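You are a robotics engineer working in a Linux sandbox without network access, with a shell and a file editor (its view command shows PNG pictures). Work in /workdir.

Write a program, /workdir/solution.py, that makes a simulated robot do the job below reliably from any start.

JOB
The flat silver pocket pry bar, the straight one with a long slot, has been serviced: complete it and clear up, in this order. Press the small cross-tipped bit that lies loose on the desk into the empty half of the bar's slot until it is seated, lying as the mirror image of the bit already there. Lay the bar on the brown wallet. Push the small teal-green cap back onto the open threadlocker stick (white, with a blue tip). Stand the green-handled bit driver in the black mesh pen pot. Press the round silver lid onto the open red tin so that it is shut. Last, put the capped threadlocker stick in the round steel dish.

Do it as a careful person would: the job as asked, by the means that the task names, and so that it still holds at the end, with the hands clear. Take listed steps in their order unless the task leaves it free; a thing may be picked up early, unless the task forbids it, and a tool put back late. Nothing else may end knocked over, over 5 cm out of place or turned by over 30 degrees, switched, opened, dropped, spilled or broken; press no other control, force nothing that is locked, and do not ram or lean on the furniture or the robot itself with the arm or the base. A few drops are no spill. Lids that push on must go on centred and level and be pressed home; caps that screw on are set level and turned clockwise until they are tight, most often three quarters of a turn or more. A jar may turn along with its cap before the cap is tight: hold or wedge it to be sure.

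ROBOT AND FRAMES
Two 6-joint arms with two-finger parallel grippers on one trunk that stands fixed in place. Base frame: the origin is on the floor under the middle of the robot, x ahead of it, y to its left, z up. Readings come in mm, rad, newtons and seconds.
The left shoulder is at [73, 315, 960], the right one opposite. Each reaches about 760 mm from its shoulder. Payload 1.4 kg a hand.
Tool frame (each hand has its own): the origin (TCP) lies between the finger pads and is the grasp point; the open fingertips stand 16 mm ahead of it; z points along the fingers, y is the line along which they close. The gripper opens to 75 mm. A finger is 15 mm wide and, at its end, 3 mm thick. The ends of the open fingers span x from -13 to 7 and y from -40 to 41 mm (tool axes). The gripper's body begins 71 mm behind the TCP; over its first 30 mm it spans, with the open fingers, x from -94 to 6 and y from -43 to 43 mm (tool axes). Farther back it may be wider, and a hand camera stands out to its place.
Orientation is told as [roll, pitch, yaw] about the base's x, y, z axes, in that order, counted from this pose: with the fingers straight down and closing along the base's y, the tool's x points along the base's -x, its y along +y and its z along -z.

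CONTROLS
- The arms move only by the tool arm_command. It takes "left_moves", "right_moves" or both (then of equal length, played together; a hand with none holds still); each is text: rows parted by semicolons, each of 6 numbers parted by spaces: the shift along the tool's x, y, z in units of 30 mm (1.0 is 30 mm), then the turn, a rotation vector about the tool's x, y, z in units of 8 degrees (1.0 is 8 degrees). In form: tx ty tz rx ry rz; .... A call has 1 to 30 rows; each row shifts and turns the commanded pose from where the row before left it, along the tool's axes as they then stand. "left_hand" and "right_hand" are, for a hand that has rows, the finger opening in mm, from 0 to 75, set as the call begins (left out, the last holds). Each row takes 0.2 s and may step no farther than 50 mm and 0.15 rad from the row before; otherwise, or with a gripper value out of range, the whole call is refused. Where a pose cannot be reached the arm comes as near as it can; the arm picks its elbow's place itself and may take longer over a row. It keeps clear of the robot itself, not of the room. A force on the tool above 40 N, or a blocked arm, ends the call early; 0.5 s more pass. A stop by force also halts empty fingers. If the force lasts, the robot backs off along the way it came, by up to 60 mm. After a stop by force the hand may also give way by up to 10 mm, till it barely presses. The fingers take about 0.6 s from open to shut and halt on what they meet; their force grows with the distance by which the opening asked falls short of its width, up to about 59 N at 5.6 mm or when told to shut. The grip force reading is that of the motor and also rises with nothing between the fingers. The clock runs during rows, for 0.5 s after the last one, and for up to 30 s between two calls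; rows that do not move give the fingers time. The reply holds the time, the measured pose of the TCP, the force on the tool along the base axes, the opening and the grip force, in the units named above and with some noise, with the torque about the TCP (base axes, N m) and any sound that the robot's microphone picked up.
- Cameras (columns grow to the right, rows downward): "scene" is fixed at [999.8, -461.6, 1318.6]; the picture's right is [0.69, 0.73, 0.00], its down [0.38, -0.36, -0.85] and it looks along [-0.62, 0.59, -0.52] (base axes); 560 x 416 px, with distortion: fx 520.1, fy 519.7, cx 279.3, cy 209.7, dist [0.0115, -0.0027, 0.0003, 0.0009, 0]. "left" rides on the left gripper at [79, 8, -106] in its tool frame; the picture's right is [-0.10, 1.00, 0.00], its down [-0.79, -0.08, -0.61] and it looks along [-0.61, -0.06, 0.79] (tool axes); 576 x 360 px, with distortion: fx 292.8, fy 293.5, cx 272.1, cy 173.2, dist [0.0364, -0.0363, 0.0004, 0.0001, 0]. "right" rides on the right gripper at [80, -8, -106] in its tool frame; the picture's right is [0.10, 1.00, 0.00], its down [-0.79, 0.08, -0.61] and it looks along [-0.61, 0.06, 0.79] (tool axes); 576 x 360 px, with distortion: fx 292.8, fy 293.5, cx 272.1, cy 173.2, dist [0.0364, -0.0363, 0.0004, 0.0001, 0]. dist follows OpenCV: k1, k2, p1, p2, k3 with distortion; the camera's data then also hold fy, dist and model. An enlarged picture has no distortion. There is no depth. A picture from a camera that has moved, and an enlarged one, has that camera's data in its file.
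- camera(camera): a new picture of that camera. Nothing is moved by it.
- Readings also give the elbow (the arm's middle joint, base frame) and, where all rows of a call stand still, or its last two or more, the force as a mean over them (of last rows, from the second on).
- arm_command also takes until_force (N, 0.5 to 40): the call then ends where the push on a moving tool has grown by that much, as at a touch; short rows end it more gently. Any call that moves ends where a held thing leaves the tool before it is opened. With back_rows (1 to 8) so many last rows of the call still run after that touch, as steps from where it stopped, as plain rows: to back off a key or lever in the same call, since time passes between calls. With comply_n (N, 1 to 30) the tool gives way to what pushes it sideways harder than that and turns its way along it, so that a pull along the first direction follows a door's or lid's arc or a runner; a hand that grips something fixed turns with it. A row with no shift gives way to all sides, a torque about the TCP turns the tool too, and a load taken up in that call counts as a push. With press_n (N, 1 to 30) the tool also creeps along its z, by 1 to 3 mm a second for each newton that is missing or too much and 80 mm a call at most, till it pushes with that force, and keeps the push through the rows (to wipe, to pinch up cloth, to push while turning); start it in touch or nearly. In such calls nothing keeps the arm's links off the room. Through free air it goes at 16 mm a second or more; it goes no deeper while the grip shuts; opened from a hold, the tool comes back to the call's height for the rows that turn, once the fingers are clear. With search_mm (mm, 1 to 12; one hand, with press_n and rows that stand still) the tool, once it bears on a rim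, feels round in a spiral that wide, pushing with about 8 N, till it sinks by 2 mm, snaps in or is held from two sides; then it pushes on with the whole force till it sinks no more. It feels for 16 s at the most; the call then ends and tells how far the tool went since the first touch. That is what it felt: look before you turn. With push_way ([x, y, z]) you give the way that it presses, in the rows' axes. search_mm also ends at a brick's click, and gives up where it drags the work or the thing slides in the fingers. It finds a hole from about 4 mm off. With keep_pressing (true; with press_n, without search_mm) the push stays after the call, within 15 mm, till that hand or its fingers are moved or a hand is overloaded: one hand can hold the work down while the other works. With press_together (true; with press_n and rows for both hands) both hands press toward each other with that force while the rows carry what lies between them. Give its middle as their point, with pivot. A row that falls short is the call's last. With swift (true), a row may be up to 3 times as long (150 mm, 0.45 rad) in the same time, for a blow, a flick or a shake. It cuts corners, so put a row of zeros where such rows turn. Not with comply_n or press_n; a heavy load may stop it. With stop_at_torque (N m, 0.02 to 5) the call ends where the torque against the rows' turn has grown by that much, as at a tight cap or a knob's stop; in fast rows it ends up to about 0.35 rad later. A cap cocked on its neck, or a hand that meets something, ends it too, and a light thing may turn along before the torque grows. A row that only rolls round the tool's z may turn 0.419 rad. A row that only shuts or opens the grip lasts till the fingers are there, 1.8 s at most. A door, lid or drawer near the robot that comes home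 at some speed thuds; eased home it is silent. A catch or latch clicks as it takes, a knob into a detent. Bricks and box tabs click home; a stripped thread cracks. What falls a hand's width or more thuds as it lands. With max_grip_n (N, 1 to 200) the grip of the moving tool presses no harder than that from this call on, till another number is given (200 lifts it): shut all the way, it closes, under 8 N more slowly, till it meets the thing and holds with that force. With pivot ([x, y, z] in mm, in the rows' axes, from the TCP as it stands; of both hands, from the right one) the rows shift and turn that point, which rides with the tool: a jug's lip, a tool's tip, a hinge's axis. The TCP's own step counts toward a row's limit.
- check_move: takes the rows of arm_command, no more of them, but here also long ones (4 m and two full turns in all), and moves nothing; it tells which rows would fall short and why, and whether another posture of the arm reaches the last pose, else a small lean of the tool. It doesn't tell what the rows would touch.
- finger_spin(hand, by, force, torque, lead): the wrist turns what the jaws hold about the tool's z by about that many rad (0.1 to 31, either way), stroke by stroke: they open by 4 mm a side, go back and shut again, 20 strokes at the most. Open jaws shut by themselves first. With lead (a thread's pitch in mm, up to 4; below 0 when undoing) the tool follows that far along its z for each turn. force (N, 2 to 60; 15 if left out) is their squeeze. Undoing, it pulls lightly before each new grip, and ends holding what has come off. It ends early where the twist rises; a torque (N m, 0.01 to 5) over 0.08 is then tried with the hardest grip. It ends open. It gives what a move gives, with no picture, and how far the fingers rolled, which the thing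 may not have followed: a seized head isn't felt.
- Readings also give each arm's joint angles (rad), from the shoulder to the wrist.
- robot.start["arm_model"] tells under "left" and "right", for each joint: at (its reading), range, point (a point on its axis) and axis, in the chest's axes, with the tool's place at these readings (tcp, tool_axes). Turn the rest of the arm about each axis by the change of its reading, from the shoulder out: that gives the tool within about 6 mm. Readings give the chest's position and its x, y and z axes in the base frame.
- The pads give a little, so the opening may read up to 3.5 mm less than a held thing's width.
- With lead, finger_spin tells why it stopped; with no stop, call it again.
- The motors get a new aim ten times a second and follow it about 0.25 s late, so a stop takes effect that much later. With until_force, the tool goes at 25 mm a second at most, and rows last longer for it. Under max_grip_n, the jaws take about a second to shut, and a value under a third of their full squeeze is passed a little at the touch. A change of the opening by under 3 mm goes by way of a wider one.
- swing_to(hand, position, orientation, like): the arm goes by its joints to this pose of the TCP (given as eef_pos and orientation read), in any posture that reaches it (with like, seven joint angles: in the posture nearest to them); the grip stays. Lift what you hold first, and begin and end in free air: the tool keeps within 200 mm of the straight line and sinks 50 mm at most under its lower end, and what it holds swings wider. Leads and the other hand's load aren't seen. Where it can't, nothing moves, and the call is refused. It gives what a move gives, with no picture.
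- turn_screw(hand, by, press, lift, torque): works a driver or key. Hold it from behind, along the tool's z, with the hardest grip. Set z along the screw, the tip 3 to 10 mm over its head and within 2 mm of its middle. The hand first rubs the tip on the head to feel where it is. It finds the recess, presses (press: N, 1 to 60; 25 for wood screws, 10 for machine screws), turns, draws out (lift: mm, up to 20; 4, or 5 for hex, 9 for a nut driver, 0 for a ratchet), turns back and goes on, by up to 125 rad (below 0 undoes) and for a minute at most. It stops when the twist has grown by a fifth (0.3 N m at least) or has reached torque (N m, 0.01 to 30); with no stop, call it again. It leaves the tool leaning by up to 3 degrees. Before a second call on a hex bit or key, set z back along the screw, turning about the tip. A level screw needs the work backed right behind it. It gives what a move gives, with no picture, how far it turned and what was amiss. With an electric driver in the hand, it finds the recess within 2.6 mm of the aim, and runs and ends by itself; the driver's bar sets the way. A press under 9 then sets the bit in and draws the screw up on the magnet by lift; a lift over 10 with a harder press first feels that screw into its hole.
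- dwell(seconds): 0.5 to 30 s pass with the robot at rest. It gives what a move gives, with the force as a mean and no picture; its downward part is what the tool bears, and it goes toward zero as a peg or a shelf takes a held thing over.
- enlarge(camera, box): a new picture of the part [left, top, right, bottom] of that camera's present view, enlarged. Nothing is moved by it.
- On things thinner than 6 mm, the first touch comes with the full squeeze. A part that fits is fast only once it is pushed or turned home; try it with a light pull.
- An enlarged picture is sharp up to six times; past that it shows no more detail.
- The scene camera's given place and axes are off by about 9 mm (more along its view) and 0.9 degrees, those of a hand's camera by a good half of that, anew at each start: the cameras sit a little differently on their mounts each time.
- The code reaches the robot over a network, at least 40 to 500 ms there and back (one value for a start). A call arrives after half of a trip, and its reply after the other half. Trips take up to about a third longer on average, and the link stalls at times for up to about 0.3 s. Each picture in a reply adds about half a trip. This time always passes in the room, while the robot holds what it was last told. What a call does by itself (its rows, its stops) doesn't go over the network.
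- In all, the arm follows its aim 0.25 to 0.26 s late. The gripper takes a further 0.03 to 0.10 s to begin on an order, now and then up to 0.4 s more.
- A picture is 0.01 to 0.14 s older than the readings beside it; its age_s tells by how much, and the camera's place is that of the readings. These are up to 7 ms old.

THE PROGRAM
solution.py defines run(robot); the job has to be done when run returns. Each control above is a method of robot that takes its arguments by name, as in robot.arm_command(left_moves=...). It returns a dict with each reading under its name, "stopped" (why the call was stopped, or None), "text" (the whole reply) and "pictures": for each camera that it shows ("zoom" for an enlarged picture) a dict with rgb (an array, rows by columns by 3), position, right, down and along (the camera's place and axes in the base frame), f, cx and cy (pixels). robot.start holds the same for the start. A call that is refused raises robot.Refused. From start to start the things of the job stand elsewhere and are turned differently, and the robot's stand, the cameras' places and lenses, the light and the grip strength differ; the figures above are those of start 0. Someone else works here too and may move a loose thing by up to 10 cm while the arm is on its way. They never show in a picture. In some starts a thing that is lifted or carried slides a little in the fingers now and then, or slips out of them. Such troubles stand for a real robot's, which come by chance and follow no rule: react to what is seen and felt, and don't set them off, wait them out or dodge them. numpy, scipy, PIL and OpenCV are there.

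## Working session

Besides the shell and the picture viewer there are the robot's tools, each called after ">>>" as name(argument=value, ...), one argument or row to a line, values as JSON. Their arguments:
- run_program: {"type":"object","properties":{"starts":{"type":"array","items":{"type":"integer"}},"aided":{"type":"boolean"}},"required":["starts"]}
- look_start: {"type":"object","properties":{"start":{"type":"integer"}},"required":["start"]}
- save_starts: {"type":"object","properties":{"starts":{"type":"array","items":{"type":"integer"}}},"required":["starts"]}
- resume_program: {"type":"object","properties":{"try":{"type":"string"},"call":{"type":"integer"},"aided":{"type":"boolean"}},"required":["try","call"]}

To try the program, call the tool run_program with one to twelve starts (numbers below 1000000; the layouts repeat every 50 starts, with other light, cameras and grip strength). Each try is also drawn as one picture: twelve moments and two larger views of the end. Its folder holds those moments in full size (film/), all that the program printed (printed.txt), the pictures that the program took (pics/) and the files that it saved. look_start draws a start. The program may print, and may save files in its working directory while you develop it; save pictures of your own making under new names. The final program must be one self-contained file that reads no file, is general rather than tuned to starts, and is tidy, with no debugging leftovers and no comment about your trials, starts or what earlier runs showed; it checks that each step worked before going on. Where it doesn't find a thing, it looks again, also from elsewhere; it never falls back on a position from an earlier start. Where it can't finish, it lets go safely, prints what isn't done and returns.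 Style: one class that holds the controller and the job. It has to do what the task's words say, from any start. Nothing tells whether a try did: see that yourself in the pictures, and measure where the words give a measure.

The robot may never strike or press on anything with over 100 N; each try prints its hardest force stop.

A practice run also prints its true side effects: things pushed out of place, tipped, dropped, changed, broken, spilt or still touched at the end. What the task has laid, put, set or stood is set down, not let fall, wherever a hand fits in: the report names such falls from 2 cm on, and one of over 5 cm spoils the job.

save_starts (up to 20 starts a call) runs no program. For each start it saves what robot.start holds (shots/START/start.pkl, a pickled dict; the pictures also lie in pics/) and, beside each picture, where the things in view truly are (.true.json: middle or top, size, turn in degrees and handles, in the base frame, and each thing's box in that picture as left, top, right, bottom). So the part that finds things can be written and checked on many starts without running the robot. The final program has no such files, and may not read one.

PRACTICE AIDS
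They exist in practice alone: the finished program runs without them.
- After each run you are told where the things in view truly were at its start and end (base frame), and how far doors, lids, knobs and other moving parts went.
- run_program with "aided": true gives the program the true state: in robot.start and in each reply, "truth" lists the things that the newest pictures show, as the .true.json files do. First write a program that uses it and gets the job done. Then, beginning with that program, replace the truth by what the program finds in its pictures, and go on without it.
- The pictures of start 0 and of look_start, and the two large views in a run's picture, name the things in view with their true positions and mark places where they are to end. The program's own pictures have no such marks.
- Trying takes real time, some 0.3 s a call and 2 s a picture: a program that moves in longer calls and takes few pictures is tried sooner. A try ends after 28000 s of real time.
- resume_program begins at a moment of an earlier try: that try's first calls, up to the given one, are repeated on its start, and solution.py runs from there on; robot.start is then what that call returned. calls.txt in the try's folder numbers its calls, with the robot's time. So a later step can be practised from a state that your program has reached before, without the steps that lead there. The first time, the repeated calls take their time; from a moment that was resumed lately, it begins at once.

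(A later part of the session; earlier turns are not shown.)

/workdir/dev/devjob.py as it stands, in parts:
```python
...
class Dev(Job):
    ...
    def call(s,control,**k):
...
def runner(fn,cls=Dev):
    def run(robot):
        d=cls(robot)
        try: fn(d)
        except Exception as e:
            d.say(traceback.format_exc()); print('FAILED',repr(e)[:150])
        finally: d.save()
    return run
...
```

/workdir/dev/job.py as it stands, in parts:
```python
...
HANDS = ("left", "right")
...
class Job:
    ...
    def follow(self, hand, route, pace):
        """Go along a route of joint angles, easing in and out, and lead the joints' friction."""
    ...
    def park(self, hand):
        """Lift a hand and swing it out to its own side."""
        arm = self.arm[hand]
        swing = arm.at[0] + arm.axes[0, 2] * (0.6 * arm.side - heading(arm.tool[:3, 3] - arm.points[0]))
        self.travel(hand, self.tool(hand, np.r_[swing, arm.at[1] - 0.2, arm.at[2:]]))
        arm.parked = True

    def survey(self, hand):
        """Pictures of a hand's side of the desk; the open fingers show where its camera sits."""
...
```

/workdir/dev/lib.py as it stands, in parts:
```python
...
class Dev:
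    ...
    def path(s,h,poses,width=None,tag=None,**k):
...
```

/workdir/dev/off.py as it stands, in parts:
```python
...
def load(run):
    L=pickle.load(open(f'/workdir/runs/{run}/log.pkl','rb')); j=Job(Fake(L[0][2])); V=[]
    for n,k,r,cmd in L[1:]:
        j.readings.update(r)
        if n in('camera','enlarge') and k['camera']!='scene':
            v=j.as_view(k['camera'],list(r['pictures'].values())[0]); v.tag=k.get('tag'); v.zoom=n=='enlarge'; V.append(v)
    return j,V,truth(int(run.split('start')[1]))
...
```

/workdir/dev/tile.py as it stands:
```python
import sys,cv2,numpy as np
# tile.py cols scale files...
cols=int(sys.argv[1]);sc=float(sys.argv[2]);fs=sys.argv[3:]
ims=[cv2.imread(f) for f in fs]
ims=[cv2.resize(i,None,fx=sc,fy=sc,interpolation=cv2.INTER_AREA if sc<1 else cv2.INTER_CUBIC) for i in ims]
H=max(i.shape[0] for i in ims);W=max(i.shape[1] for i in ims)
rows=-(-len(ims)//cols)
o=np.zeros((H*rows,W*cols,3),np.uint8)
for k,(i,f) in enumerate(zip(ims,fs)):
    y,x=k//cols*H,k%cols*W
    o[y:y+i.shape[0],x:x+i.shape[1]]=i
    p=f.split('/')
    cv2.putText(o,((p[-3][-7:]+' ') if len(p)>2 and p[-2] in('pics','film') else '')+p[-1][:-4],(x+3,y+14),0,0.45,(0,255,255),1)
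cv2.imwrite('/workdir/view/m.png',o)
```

```bash
cd /workdir && cat dev/src/60_look.py dev/src/70_handle.py dev/devjob.py dev/e9.py dev/build.py dev/off.py
```

```text
    # ------------------------------------------------------------ looking

    def picture(self, hand, *names):
        """A view from a hand's camera: all of it, or enlarged on these things."""
        if not names:
            return self.as_view(hand, self.call("camera", camera=hand)["pictures"][hand])
        lens = self.arm[hand].lens
        here = SimpleNamespace(hand=hand, joints=self.joints(hand), width=self.width(hand))
        corners = []
        for name in names:
            seen, slopes = self.linearise(
                lambda states: inverse(self.eye(here, states)) @ self.pose(name, states, here), self.state)
            points = carry(seen, self.shape_of(name, here).points)
            points = points[points[:, 2] > 40]
            margin = 5 + 2 * np.sqrt(np.trace((slopes @ self.cover @ slopes.T)[:2, :2]))
            corners += [project(lens, points + [side, side, 0]) for side in (-margin, margin)]
        low, high = np.vstack(corners).min(0), np.vstack(corners).max(0)
        size = lens.size * np.clip(((high - low) / lens.size).max(), 1 / 6, 1)
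        low = np.clip((low + high - size) / 2, 0, lens.size - size)
        box = [round(value) for value in np.r_[low, low + size]]
        return self.as_view(hand, self.call("enlarge", camera=hand, box=box)["pictures"]["zoom"])

    def track(self, name, view):
        """Fit a thing to a view, and take the result if it is convincing."""
        fit = self.match(name, view)
        good = fit is not None and fit.score > 0.4 and fit.quality > 0.35 and fit.surprise < 30
        if good:
            self.accept(fit)
        return good

    def overlook(self, hand, place, distance=330, roll=0.0):
        """Bring a hand's camera to look down on a place on the desk."""
        arm, target = self.arm[hand], np.r_[place[:2], DESK]
        yaw, tilt, far = combinations(np.arange(-60, 61, 15) * DEG, np.arange(-20, 51, 5) * DEG, [1, 0.85, 1.15, 1.3])
        axes = pointing(heading(target - arm.points[0]) + roll + yaw, tilt)[:, :3, :3]
        camera = target - distance * far[:, None] * (axes @ [-0.37, 0, 0.93])
        poses = frame(camera - axes @ arm.mount[:3, 3], axes)
        cost = self.rate(hand, poses, self.body(hand), rise=0) + abs(yaw) + 2 * abs(tilt) + 2 * abs(far - 1)
        cost[carry(poses, self.body(hand))[..., 2].min(1) < DESK + 135] = np.inf
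        if np.isinf(cost.min()):
            raise Setback(f"the {hand} hand cannot look at {target.round()}")
        self.travel(hand, poses[cost.argmin()])

    def park(self, hand):
        """Lift a hand and swing it out to its own side."""
        arm = self.arm[hand]
        swing = arm.at[0] + arm.axes[0, 2] * (0.6 * arm.side - heading(arm.tool[:3, 3] - arm.points[0]))
        self.travel(hand, self.tool(hand, np.r_[swing, arm.at[1] - 0.2, arm.at[2:]]))
        arm.parked = True

    def survey(self, hand):
        """Pictures of a hand's side of the desk; the open fingers show where its camera sits."""
        views = []
        for posture in SURVEY[hand]:
            self.follow(hand, [posture], 38)
            if not views:
                self.track("fingers", self.picture(hand, "fingers"))
                self.grip(hand, 0)
            views.append(self.picture(hand))
        self.park(hand)
        return views

    def look(self, hand, *names):
        """Measure things in one enlarged picture; one that is not there is searched for."""
        view = self.picture(hand, *names)
        for name in names:
            if not self.track(name, view):
                self.doubt(name, SHIFTED)
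                if not self.track(name, view):
                    raise Missing(name)

    # ------------------------------------------------------------ handling

    @staticmethod
    def grasps(name):
        """Tool poses in a thing's frame by which it can be picked up, and their costs."""
        grip = GRIPS[name]
        yaws = np.arange(0, 360, 15) if SHAPES[name].radius else [180, 0]
        spot, yaw, tilt, lean = combinations(range(len(grip.spots)), yaws, grip.tilts, grip.leans)
        spot = np.array(grip.spots, float)[spot]
        poses = pointing(yaw * DEG, tilt * DEG, lean * DEG)
        poses[:, :3, 3] = spot[:, :3] - poses[:, :3, :3] @ (FINGERTIP - grip.depth * Z)
        tips = np.vstack([finger(side, grip.opening)[0][:4] for side in (-1, 1)])
        poses[:, 2, 3] += np.maximum(grip.floor - carry(poses, tips)[..., 2].min(1), 0)
        return poses, spot[:, 3] + (abs(tilt) + 3 * abs(lean)) / 40

    def plan(self, name):
        """The best hand and grasp with which to take a thing to its home."""
        grasps, costs = self.grasps(name)
        goals, goal_costs = self.goals(name)
        home, best = HOMES[name], (np.inf, None, None)
        for hand in HANDS:
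            cost = costs + self.rate(hand, self.pose(name) @ grasps, hand_points(GRIPS[name].opening), [name])
            for k in np.argsort(cost)[:150]:
                if cost[k] >= best[0]:
                    break
                total = cost[k] + np.min(goal_costs + self.rate_goals(hand, name, grasps[k], goals))
                best = min(best, (total, hand, grasps[k]), key=lambda option: option[0])
        if best[1] is None:
            raise Setback(f"no hand can take the {name} to the {home}")
        return best[1:]

    def rate_goals(self, hand, name, grasp, goals):
        home = HOMES[name]
        load = carry(inverse(grasp), hull_points(SHAPES[name]))
        poses = self.pose(home) @ goals @ grasp
        ignore = [name] if home in WALLS else [name, home]
        return self.rate(hand, poses, np.vstack([hand_points(GRIPS[name].opening), load]), ignore, GRIPS[name].rise)

    def goals(self, name):
        """Poses in the frame of its home at which a thing may be let go, and their costs."""
        turn = np.arange(0, 360, 10) * DEG
        if name == "bit":
            return SEAT[None], np.zeros(1)
        if name == "bar":
            return raised(turned(Z, turn), 18), 0.5 * np.sin(turn) ** 2
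        if name == "driver":
            end, turn, lean, way = combinations([1, -1], turn[::2], [0, 10 * DEG, 20 * DEG], turn[::6])
            upright = turned(Z, turn) @ turned(Y, end * np.pi / 2) @ frame([0, 0, -11.5])
            leaning = turned(Z, way) @ frame(np.outer(-58 * np.tan(lean), X)) @ turned(Y, lean) @ turned(Z, -way)
            return raised(leaning @ raised(upright, 61), 4), lean
        height = {"cap": 55.6, "lid": 51, "capped stick": 1.5}[name]
        return raised(turned(Z, turn), height), np.zeros(len(turn))

    def use(self, hand):
        other = HANDS[hand == "left"]
        if not self.arm[other].parked:
            self.park(other)

    def pick(self, name):
        """Pick a thing up, with a grasp that suits its home; gives the hand."""
        (hand, grasp), grip = self.plan(name), GRIPS[name]
        self.use(hand)
        hover = max(SHAPES[name].top - carry(grasp, FINGERTIP)[0, 2], 0) + 30
        self.grip(hand, grip.opening)
        self.travel(hand, raised(self.pose(name) @ grasp, hover))
        self.look(hand, name)
        self.slide(hand, raised(self.pose(name) @ grasp, hover - 22))
        self.settle(hand, raised(self.pose(name) @ grasp, hover - 22), 1.5, 3)
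        self.look(hand, name)
        self.settle(hand, raised(self.pose(name) @ grasp, hover - 22), 1.0, 3)
        self.slide(hand, raised(self.pose(name) @ grasp, 2.5 * (grip.floor < 1)), 6)
        self.settle(hand, raised(self.pose(name) @ grasp, 2.5 * (grip.floor < 1)), 1.0, 1.2)
        if grip.floor < 1:
            self.lower(hand, 4)
        self.grip(hand, 0, max_grip_n=grip.force)
        self.take(name, hand)
        self.slide(hand, raised(self.tool(hand), hover), 8)
        if not grip.width - 5 < self.width(hand) < grip.width + 3:
            raise Missing(name)
        self.look(hand, name)
        return hand

    def lower(self, hand, way):
        """Come down by this much, or until something is in the way."""
        step = self.correction(hand, raised(self.tool(hand), -way), np.r_[1, 1, 0.5, np.full(3, 2 * DEG)])[0]
        start, lead = self.joints(hand), np.sign(step) * SLIDING
        self.play(hand, [start + lead + step * share for share in (0.4, 0.8, 1, 1)])

    def take(self, name, hand):
        """From now on the thing rides with the tool, between whose fingers it has been centred."""
        pose = inverse(self.tool(hand)) @ self.pose(name)
        if not SHAPES[name].radius:
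            side = np.sign(pose[1, 1])
            pose = nudged(pose, np.r_[0, 0, 0, np.cross(pose[:3, 1], side * Y)])
        middle = carry(pose, SHAPES[name].middle)[0]
        self.holder[name] = hand
        self.believe(name, nudged(pose, -middle[1] * np.eye(6)[1]), TAKEN)

    def bring(self, name):
        """Carry a held thing above its home and measure both; gives its goal there."""
        hand, home = self.holder[name], HOMES[name]
        goals, costs = self.goals(name)
        costs = costs + self.rate_goals(hand, name, inverse(self.in_parent(name)), goals)
        if np.isinf(costs.min()):
            raise Setback(f"the {name} cannot be taken to the {home}")
        goal = goals[costs.argmin()]
        self.travel(hand, self.tool_for(name, goal, GRIPS[name].rise))
        self.doubt(name, SLID)
        self.look(hand, name, home)
        return goal

    def tool_for(self, name, goal, height=0.0):
        """The tool's pose that holds a thing this high above its goal."""
        return raised(self.pose(HOMES[name]) @ goal @ inverse(self.in_parent(name)), height)

    def release(self, name, opening):
        hand = self.holder[name]
        pose = self.pose(name)
        self.grip(hand, opening)
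        del self.holder[name]
        self.believe(name, pose, TAKEN)

"""dev subclass: logging"""
import sys; sys.path.insert(0,'/workdir/dev')
import importlib.util, pickle, traceback, time, os, shutil
import numpy as np, cv2
import glob
src=''.join(open(f).read() for f in sorted(glob.glob('/workdir/dev/src/*.py')))
open('job_used.py','w').write(src)
spec=importlib.util.spec_from_file_location('job',os.path.abspath('job_used.py')); job=importlib.util.module_from_spec(spec); sys.modules['job']=job; spec.loader.exec_module(job)
from job import *
np.set_printoptions(precision=2,suppress=True,linewidth=200)
NAMES={'bar':'pocket pry bar','bit':'cross bit','wallet':'wallet','cap':'threadlocker cap','stick':'threadlocker stick','driver':'magnetic bit handle','pot':'pen pot','tin':'lever-lid tin','lid':'tin lid','dish':'steel parts dish'}
class Dev(Job):
    def __init__(s,robot):
        s.log=[('start',{},dict(robot.start),None)]; s.out=open('out.txt','w',buffering=1); s.T={t['name']:t for t in robot.start.get('truth',[])}; s.n=0; s.last_view=None
        super().__init__(robot)
    def say(s,*a): print('%3d %5.0f'%(len(s.log)-1,s.readings['clock']),*a,file=s.out)
    def call(s,control,**k):
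        r=super().call(control,**k)
        for t in r.get('truth',[]): s.T[t['name']]=t
        s.log.append((control,k,r,{h:s.arm[h].aim.copy() for h in HANDS}))
        if r.get('stopped'): s.say('STOP',r['text'][:300])
        t=r.get('text','')
        for w in ('sound','click','thud','heard'):
            if w in t: s.say('SOUND',[l for l in t.split('\n') if w in l]); break
        return r
    def true(s,n):
        t=s.T.get(NAMES[n]); return t and (t['centre'],t['yaw'],t['tilt'])
    def true_pose(s,n):
        t=s.T[NAMES[n]]; return frame([*t['centre'][:2],t['foot_top_z'][0]],spin(Z*(t['yaw']+(180 if n=='bit' else 0))*DEG))
    def match(s,name,view,*a,**k):
        f=super().match(name,view,*a,**k)
        if f is None: s.say('match',name,'not in view'); return f
        msg='%s sc%.2f q%.2f sh%.2f su%.0f'%(name,f.score,f.quality,f.share,f.surprise)
        e=''
        if name!='fingers':
            P=s.pose(name,f.state,view); c=carry(P,SHAPES[name].middle if name!='bar' else np.array([0,0,3.5]))[0]
            if name=='lid': c=carry(P,np.array([0,0,3.5]))[0]
            e='est %s yaw %.1f tilt %.1f true %s'%(c.round(1),heading(P[:3,0])/DEG,np.arccos(min(1,P[2,2]))/DEG,s.true(name))
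        s.say('match',view.hand,'f%.0f'%view.f,msg,e)
        if not hasattr(view,'im'):
            view.im=(255*(view.rgb[:,:,::-1]/255)**.7).astype(np.uint8); view.k=len(s.log)-1; view.rows=0
        p,d,_=s.outline(name,view,f.state)
        if len(p):
            for a in project(view,carry(inverse(s.eye(view,f.state))@s.pose(name,f.state,view),p)): cv2.circle(view.im,(int(a[0]*16),int(a[1]*16)),10,(0,255,0) if view.rows%2==0 else (255,0,255),-1,cv2.LINE_AA,4)
        view.rows+=1; cv2.putText(view.im,msg,(3,14+14*view.rows),0,0.42,(0,255,255),1); os.makedirs('ov',exist_ok=True); cv2.imwrite('ov/%03d.jpg'%view.k,view.im)
        return f
    def settle(s,hand,pose,*a,**k):
        n=len(s.log); e0=change_from(s.tool(hand),pose); r=super().settle(hand,pose,*a,**k); e=change_from(s.tool(hand),pose)
        s.say('settle',hand,r,len(s.log)-n,'from',e0[:3],'to',e[:3],e[3:]/DEG,'jog',s.arm[hand].jog/DEG); return r
    def save(s):
        pickle.dump(s.log,open('log.pkl','wb'))
        pickle.dump({k:getattr(s,k) for k in('state','cover','anchor','holder')},open('state.pkl','wb'))
def runner(fn,cls=Dev):
    def run(robot):
        d=cls(robot)
        try: fn(d)
        except Exception as e:
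            d.say(traceback.format_exc()); print('FAILED',repr(e)[:150])
        finally: d.save()
    return run
NAMES['capped stick']='threadlocker stick'
def start_aided(d):
    for h in HANDS:
        d.track('fingers',d.as_view(h,d.readings['pictures'][h]))
    for h in HANDS: d.follow(h,[d.arm[h].at-[0,.2,0,0,0,0]],30)
    d.park('right')
    V=d.survey('left')+d.survey('right')
    for n in NAMES:
        if n!='capped stick' and NAMES[n] in d.T: d.believe(n,d.true_pose(n),np.r_[3,3,.1,.003,.003,.02*(not SHAPES[n].radius)])
    for v in V:
        for n in ['bar','lid','wallet','tin','dish','stick','cap']: d.track(n,v)
    for h in HANDS:
        e=d.state[d.part[h]]; d.say(h,e[OFFSET]/DEG,e[FOOT][:3],e[MOUNT][:3],np.sqrt(np.diag(d.cover))[d.part[h]][MOUNT][:3])
from devjob import *
def rel(d,a,b):
    return 'true %s %s'%(d.T[NAMES[a]],d.true(b))
def main(d):
    start_aided(d)
    h=d.pick('bit'); d.say('width',d.width(h),'in hand',d.in_parent('bit')[:3,3])
    g=d.bring('bit')
    d.slide(h,d.tool_for('bit',g,11),6); d.settle(h,d.tool_for('bit',g,11),1,1.5); d.look(h,'bit','bar')
    d.settle(h,d.tool_for('bit',g,8.3),.6,.8); d.look(h,'bit','bar'); d.say('rel',change_from(SEAT,inverse(d.pose('bar'))@d.pose('bit')))
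    d.release('bit',12); d.picture(h,'bit'); d.say(rel(d,'bit','bar'))
    d.slide(h,raised(d.tool(h),25),8); d.grip(h,0)
    d.believe('bit',d.pose('bar')@raised(SEAT,1),np.r_[1.5,1.5,1.5,.1,.1,.05]); v=d.picture(h,'bit'); d.track('bit',v); d.say('rel',change_from(SEAT,inverse(d.pose('bar'))@d.pose('bit')))
    A=(inverse(d.pose('bar'))@d.tool(h))[:3,:3]
    P=lambda z: d.pose('bar')@frame(np.array([29.5,0,z])-A@FINGERTIP,A)
    d.slide(h,P(15),6); d.settle(h,P(14),.7,1.2); d.picture(h,'bit'); d.lower(h,4)
    for F in (4,12,24):
        d.say('press',F,d.press(h,P(9.1),F,3)); d.picture(h,'bit'); d.say(rel(d,'bit','bar'))
    d.slide(h,raised(d.tool(h),35),8); v=d.picture(h,'bit'); d.doubt('bit',np.r_[1.5,1.5,1.5,.1,.1,.05]); d.track('bit',v); d.say('rel',change_from(SEAT,inverse(d.pose('bar'))@d.pose('bit')))
run=runner(main)
import glob
src=''.join(open(f).read() for f in sorted(glob.glob('/workdir/dev/src/*.py')))
open('/workdir/dev/job.py','w').write(src)
"""offline helpers"""
import sys; sys.path.insert(0,'/workdir/dev')
import build, pickle, numpy as np, cv2
import job; from job import *
from truth import truth
np.set_printoptions(precision=2,suppress=True,linewidth=200)
NAMES={'bar':'pocket pry bar','bit':'cross bit','wallet':'wallet','cap':'threadlocker cap','stick':'threadlocker stick','driver':'magnetic bit handle','pot':'pen pot','tin':'lever-lid tin','lid':'tin lid','dish':'steel parts dish'}
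class Fake:
    def __init__(s,start): s.start=start
def true_pose(T,n):
    t=T[NAMES[n]]; return frame([*t['centre'][:2],DESK],spin(Z*(t['yaw']+(180 if n=='bit' else 0))*DEG))
def load(run):
    L=pickle.load(open(f'/workdir/runs/{run}/log.pkl','rb')); j=Job(Fake(L[0][2])); V=[]
    for n,k,r,cmd in L[1:]:
        j.readings.update(r)
        if n in('camera','enlarge') and k['camera']!='scene':
            v=j.as_view(k['camera'],list(r['pictures'].values())[0]); v.tag=k.get('tag'); v.zoom=n=='enlarge'; V.append(v)
    return j,V,truth(int(run.split('start')[1]))
def draw(j,v,names,state=None,im=None,col=(0,255,0),up=1):
    state=j.state if state is None else state
    if im is None: im=cv2.resize(v.rgb[:,:,::-1].copy(),None,fx=up,fy=up,interpolation=cv2.INTER_CUBIC)
    for n in names:
        p,d,s=j.outline(n,v,state)
        if len(p):
            u=project(v,carry(inverse(j.eye(v,state))@j.pose(n,state,v),p))
            for a in (u+0.5)*up-0.5: cv2.circle(im,(int(a[0]*16),int(a[1]*16)),10,col,-1,cv2.LINE_AA,4)
    return im
def tile(ims,cols,path='/workdir/view/m.png',sc=1):
    H=max(i.shape[0] for i in ims);W=max(i.shape[1] for i in ims); o=np.zeros((H*-(-len(ims)//cols),W*cols,3),np.uint8)
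    for k,i in enumerate(ims): o[k//cols*H:k//cols*H+i.shape[0],k%cols*W:k%cols*W+i.shape[1]]=i
    cv2.imwrite(path,cv2.resize(o,None,fx=sc,fy=sc,interpolation=cv2.INTER_AREA))
def label(im,t): cv2.putText(im,t,(3,14),0,0.45,(0,255,255),1); return im
```

```bash
cd /workdir && ls runs | tail -20; ls runs/012_start5 runs/012_start5/ov runs/012_start3/ov; cat runs/012_start5/out.txt | cut -c1-230 | tail -30
```

```text
008_start5
008_start6
009_start1
009_start7
010_start1
010_start5
011_start0
011_start11
011_start16
011_start2
011_start22
011_start23
011_start3
011_start34
011_start4
011_start6
011_start7
011_start9
012_start3
012_start5
runs/012_start3/ov:
000.jpg
005.jpg
016.jpg
025.jpg
028.jpg
031.jpg
039.jpg
041.jpg
044.jpg
059.jpg
064.jpg
085.jpg

runs/012_start5:
__pycache__
calls.txt
film
film.png
job_used.py
log.pkl
out.txt
ov
pics
printed.txt
solution.py
state.pkl

runs/012_start5/ov:
000.jpg
005.jpg
016.jpg
025.jpg
028.jpg
030.jpg
 25    43 match right f293 wallet sc0.62 q0.54 sh0.64 su0 est [483.9 156.2 769. ] yaw 42.8 tilt 0.3 true ([491.0, 156.0, 769.0], 43.0, 0)
 25    43 match right f293 tin sc0.52 q0.17 sh1.00 su0 est [312.9  87.3 788.3] yaw 139.0 tilt 0.1 true ([309.0, 84.0, 789.0], 139.0, 0)
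 25    43 match right f293 dish sc0.34 q0.18 sh0.13 su2 est [583.8  26.7 780.9] yaw 42.0 tilt 0.3 true ([591.0, 24.0, 781.0], 42.0, 0)
 25    43 match right f293 stick sc0.21 q0.14 sh0.85 su14 est [ 436.7 -142.   794. ] yaw -91.0 tilt 0.1 true ([431.0, -137.0, 794.0], -91.0, 0)
 25    43 match right f293 cap sc0.73 q0.30 sh0.39 su8 est [499.8 -56.4 772. ] yaw -45.0 tilt 0.0 true ([503.0, -62.0, 772.0], -45.0, 0)
 25    43 match right f293 bar sc0.45 q0.31 sh0.99 su6 est [412.8 333.  763.5] yaw -47.8 tilt 0.0 true ([412.0, 341.0, 764.0], -47.0, 0)
 25    43 match right f293 lid sc0.52 q0.36 sh1.00 su9 est [281.7 178.  763.5] yaw -45.0 tilt 0.0 true ([276.0, 177.0, 764.0], -45.0, 0)
 25    43 match right f293 wallet sc0.10 q0.13 sh1.00 su1 est [484.1 156.2 769. ] yaw 42.6 tilt 0.2 true ([491.0, 156.0, 769.0], 43.0, 0)
 25    43 match right f293 tin sc0.33 q0.12 sh1.00 su0 est [312.9  87.5 788.3] yaw 139.0 tilt 0.1 true ([309.0, 84.0, 789.0], 139.0, 0)
 25    43 match right f293 dish sc0.56 q0.19 sh1.00 su0 est [583.6  26.4 780.9] yaw 42.0 tilt 0.3 true ([591.0, 24.0, 781.0], 42.0, 0)
 25    43 match right f293 stick sc0.28 q0.11 sh0.86 su9 est [ 435.1 -140.6  794.1] yaw -91.0 tilt 0.1 true ([431.0, -137.0, 794.0], -91.0, 0)
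 25    43 match right f293 cap sc0.58 q0.24 sh1.00 su7 est [498.9 -56.1 772. ] yaw -45.0 tilt 0.1 true ([503.0, -62.0, 772.0], -45.0, 0)
 25    43 left [ 0.53 -1.14  0.76  2.12  1.76 -2.18] [26.28 -4.27 -9.84] [-3.64  1.59  2.1 ] [0.41 0.69 0.34]
 25    43 right [ 1.35 -1.94  1.7   3.42  0.63  3.24] [20.49  2.76  1.63] [-3.14  5.16  2.19] [0.32 0.67 0.27]
 28    50 match left f1079 bit sc0.61 q0.55 sh0.94 su2 est [343.5 215.2 763.2] yaw 135.6 tilt 0.0 true ([341.0, 214.0, 763.0], -45.0, 0)
 29    52 settle left True 0 from [ 1.19 -0.37  1.03] to [ 1.19 -0.37  1.03] [-0.17  0.01  0.19] jog [0.27 0.8  0.63 0.45 0.4  0.42]
 30    52 match left f1425 bit sc0.59 q0.19 sh0.94 su15 est [343.3 215.5 763.2] yaw 135.6 tilt 0.0 true ([341.0, 214.0, 763.0], -45.0, 0)
 30    52 match left f1425 bit sc0.74 q0.51 sh0.94 su1 est [344.1 217.6 763.2] yaw 133.9 tilt 0.0 true ([341.0, 214.0, 763.0], -45.0, 0)
 34    58 settle left True 4 from [1.66 1.92 0.91] to [-0.34  0.48  0.67] [-0.21  0.23  0.27] jog [0.39 0.98 0.63 0.45 0.61 0.35]
 39    66 settle left True 4 from [ 1.21 -0.06  1.36] to [ 0.87 -0.28  0.06] [-0.11  0.17  0.39] jog [0.39 0.99 0.63 0.35 0.61 0.35]
 42    71 Traceback (most recent call last):
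  File "/workdir/dev/devjob.py", line 56, in run
    try: fn(d)
         ~~^^^
  File "/workdir/dev/e9.py", line 6, in main
    h=d.pick('bit'); d.say('width',d.width(h),'in hand',d.in_parent('bit')[:3,3])
  File "/workdir/runs/012_start5/job_used.py", line 948, in pick
    raise Missing(name)
job.Missing: bit
```

View /workdir/start0/pics/000_scene.png

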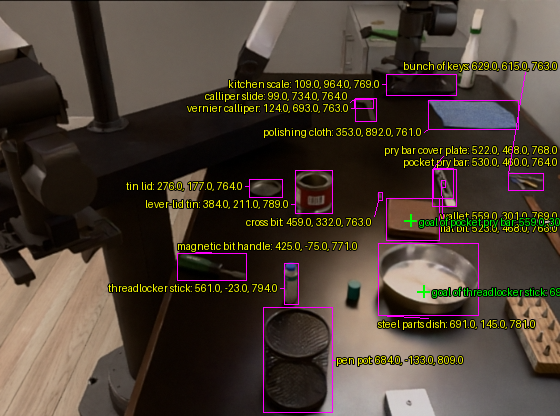

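```bash
cd /workdir && python dev/tile.py 3 0.8 runs/012_start5/ov/{000,005,016,025,028,030}.jpg && cat runs/012_start5/calls.txt | tail -14 | cut -c1-200; python - <<'E'
import pickle
L=pickle.load(open('/workdir/runs/012_start5/log.pkl','rb'))
for i,(n,k,r,c) in enumerate(L):
    if i>=38: print(i,n,{a:b for a,b in k.items() if 'moves' not in a},r.get('left_eef_pos'),r.get('left_width'),r.get('left_grasp_force'),r.get('left_wrist_force'))
E
```

```text
29 51.7 s arm_command
30 51.9 s enlarge
31 53.9 s arm_command
32 55.3 s arm_command
33 56.8 s arm_command
34 58.3 s arm_command
35 60.0 s arm_command
36 61.5 s arm_command
37 63.1 s arm_command
38 64.7 s arm_command
39 66.2 s arm_command
40 67.7 s arm_command
41 69.1 s arm_command
42 71.4 s arm_command
38 arm_command {} [339.5, 208.1, 786.1] 17.9 0.1 [-2.6, 0.3, 1.4]
39 arm_command {} [339.6, 208.3, 786.9] 17.9 0.0 [0.2, -0.4, -1.5]
40 arm_command {} [339.6, 207.9, 783.0] 17.9 0.1 [1.4, -0.4, 1.7]
41 arm_command {'left_hand': 0.0, 'max_grip_n': 25} [338.3, 208.8, 782.1] 0.1 35.2 [0.2, -0.6, 0.9]
42 arm_command {} [337.8, 208.0, 818.5] 0.1 35.3 [-1.4, 0.6, -2.0]
```

View /workdir/view/m.png

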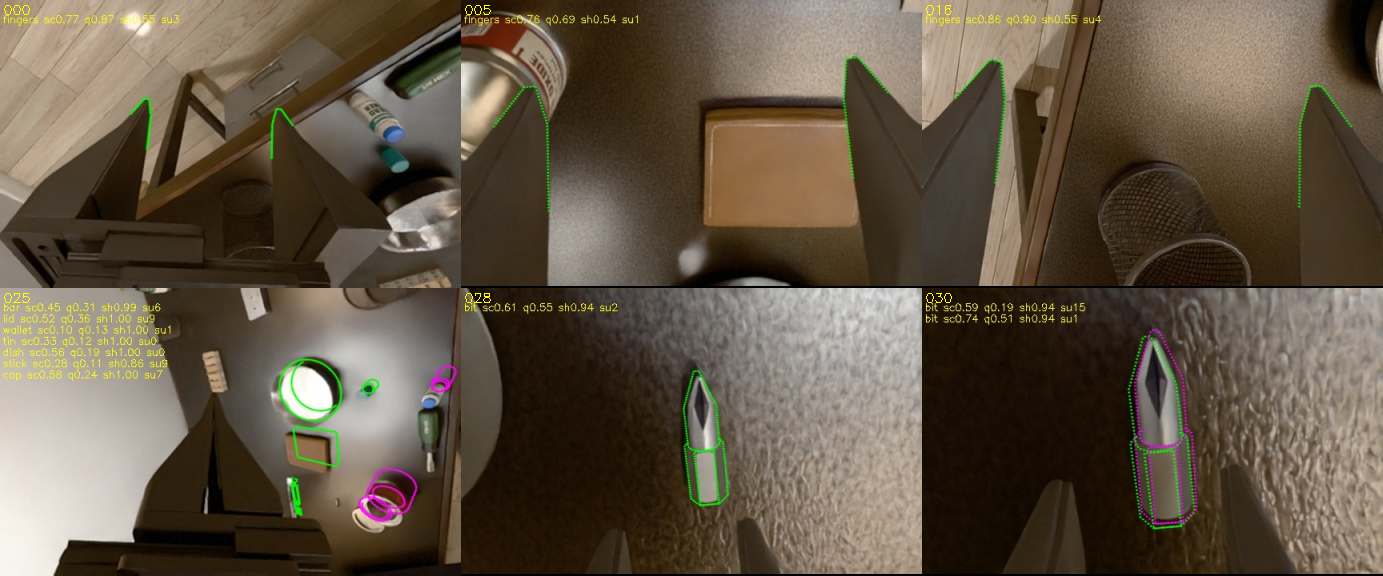

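```bash
cd /workdir && cat > dev/e10.py <<'E'
from devjob import *
def main(d):
    for h in HANDS: d.follow(h,[d.arm[h].at-[0,.2,0,0,0,0]],30)
    d.park('right')
    V=d.survey('left')+d.survey('right')
    d.call('camera',camera='scene')
run=runner(main)
E
cat > solution.py <<'E'
import sys; sys.path.insert(0,'/workdir/dev')
from e10 import run
E
python - <<'E'
import pickle
L=pickle.load(open('/workdir/runs/012_start3/log.pkl','rb'))
for i,(n,k,r,c) in enumerate(L):
    t=[t for t in r.get('truth',[]) if t['name']=='cross bit']
    if 33<=i<62: print(i,n,{a:b for a,b in k.items() if 'moves' not in a},r.get('left_eef_pos'),r.get('left_orientation'),r.get('left_width'),(t[0]['centre'],t[0]['yaw'],t[0]['tilt']) if t else '')
E
```

```text
33 arm_command {} [416.1, 207.5, 793.9] [0.014, 0.023, -0.831] 17.9 ([411.0, 213.0, 763.0], -45.0, 0)
34 arm_command {} [414.6, 208.2, 782.2] [0.009, 0.03, -0.836] 17.9 ([411.0, 213.0, 763.0], -45.0, 0)
35 arm_command {} [417.2, 207.8, 782.2] [0.014, 0.021, -0.836] 17.9 ([411.0, 213.0, 763.0], -45.0, 0)
36 arm_command {} [415.4, 208.3, 777.5] [0.016, 0.016, -0.836] 17.9 ([411.0, 213.0, 763.0], -45.0, 0)
37 arm_command {'left_hand': 0.0, 'max_grip_n': 25} [415.1, 208.2, 777.3] [0.014, 0.017, -0.836] 6.4 ([410.0, 212.0, 763.0], -45.0, 7)
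38 arm_command {} [413.7, 208.8, 812.4] [0.009, 0.025, -0.836] 6.4 ([409.0, 213.0, 798.0], -45.0, 8)
39 enlarge {'camera': 'left', 'box': [213, 109, 343, 191]} None None None ([409.0, 213.0, 798.0], -45.0, 8)
40 arm_command {} [499.9, 312.9, 812.6] [0.016, 0.007, -0.866] 6.4 ([496.0, 316.0, 799.0], -47.0, 7)
41 enlarge {'camera': 'left', 'box': [0, 0, 576, 360]} None None None ([496.0, 316.0, 799.0], -47.0, 7)
42 arm_command {} [503.7, 317.8, 792.6] [0.023, 0.019, -0.878] 6.4 ([499.0, 321.0, 779.0], -48.0, 7)
43 arm_command {} [501.7, 317.4, 790.8] [0.014, 0.026, -0.88] 6.4 ([497.0, 321.0, 776.0], -48.0, 8)
44 enlarge {'camera': 'left', 'box': [0, 0, 576, 360]} None None None ([497.0, 321.0, 776.0], -48.0, 8)
45 arm_command {} [503.2, 317.9, 789.1] [0.021, 0.024, -0.88] 6.4 ([499.0, 322.0, 775.0], -48.0, 7)
46 arm_command {} [501.7, 317.8, 787.6] [0.017, 0.028, -0.88] 6.4 ([497.0, 322.0, 774.0], -48.0, 7)
47 arm_command {} [502.5, 317.4, 787.5] [0.021, 0.024, -0.88] 6.4 ([498.0, 322.0, 773.0], -48.0, 7)
48 arm_command {} [502.3, 318.3, 787.7] [0.023, 0.029, -0.882] 6.4 ([498.0, 323.0, 774.0], -48.0, 7)
49 arm_command {} [501.9, 318.0, 787.5] [0.023, 0.03, -0.877] 6.4 ([497.0, 322.0, 773.0], -48.0, 7)
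50 arm_command {} [501.9, 317.9, 787.5] [0.023, 0.03, -0.877] 6.4 ([497.0, 322.0, 773.0], -48.0, 7)
51 arm_command {} [502.1, 317.8, 787.5] [0.023, 0.031, -0.885] 6.4 ([497.0, 323.0, 773.0], -48.0, 8)
52 arm_command {} [502.2, 317.9, 787.4] [0.023, 0.031, -0.886] 6.4 ([498.0, 323.0, 773.0], -48.0, 8)
53 arm_command {} [502.0, 318.2, 787.3] [0.021, 0.031, -0.889] 6.4 ([497.0, 323.0, 773.0], -48.0, 8)
54 arm_command {} [502.0, 318.1, 787.1] [0.023, 0.03, -0.876] 6.4 ([498.0, 322.0, 773.0], -48.0, 8)
55 arm_command {} [501.5, 317.7, 786.5] [0.021, 0.029, -0.882] 6.4 ([497.0, 322.0, 773.0], -48.0, 8)
56 arm_command {} [500.5, 318.4, 787.2] [0.015, 0.033, -0.889] 6.4 ([496.0, 322.0, 773.0], -48.0, 8)
57 arm_command {} [503.4, 317.8, 787.1] [0.028, 0.023, -0.878] 6.4 ([499.0, 322.0, 773.0], -48.0, 8)
58 arm_command {} [501.2, 318.4, 786.4] [0.023, 0.028, -0.878] 6.4 ([497.0, 322.0, 772.0], -48.0, 8)
59 enlarge {'camera': 'left', 'box': [0, 0, 576, 360]} None None None ([497.0, 322.0, 772.0], -48.0, 8)
60 arm_command {'left_hand': 12.0} [501.4, 317.9, 786.7] [0.023, 0.028, -0.878] 11.8 ([498.0, 323.0, 770.0], -47.0, 11)
61 enlarge {'camera': 'left', 'box': [207, 101, 350, 190]} None None None ([498.0, 323.0, 770.0], -47.0, 11)
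```

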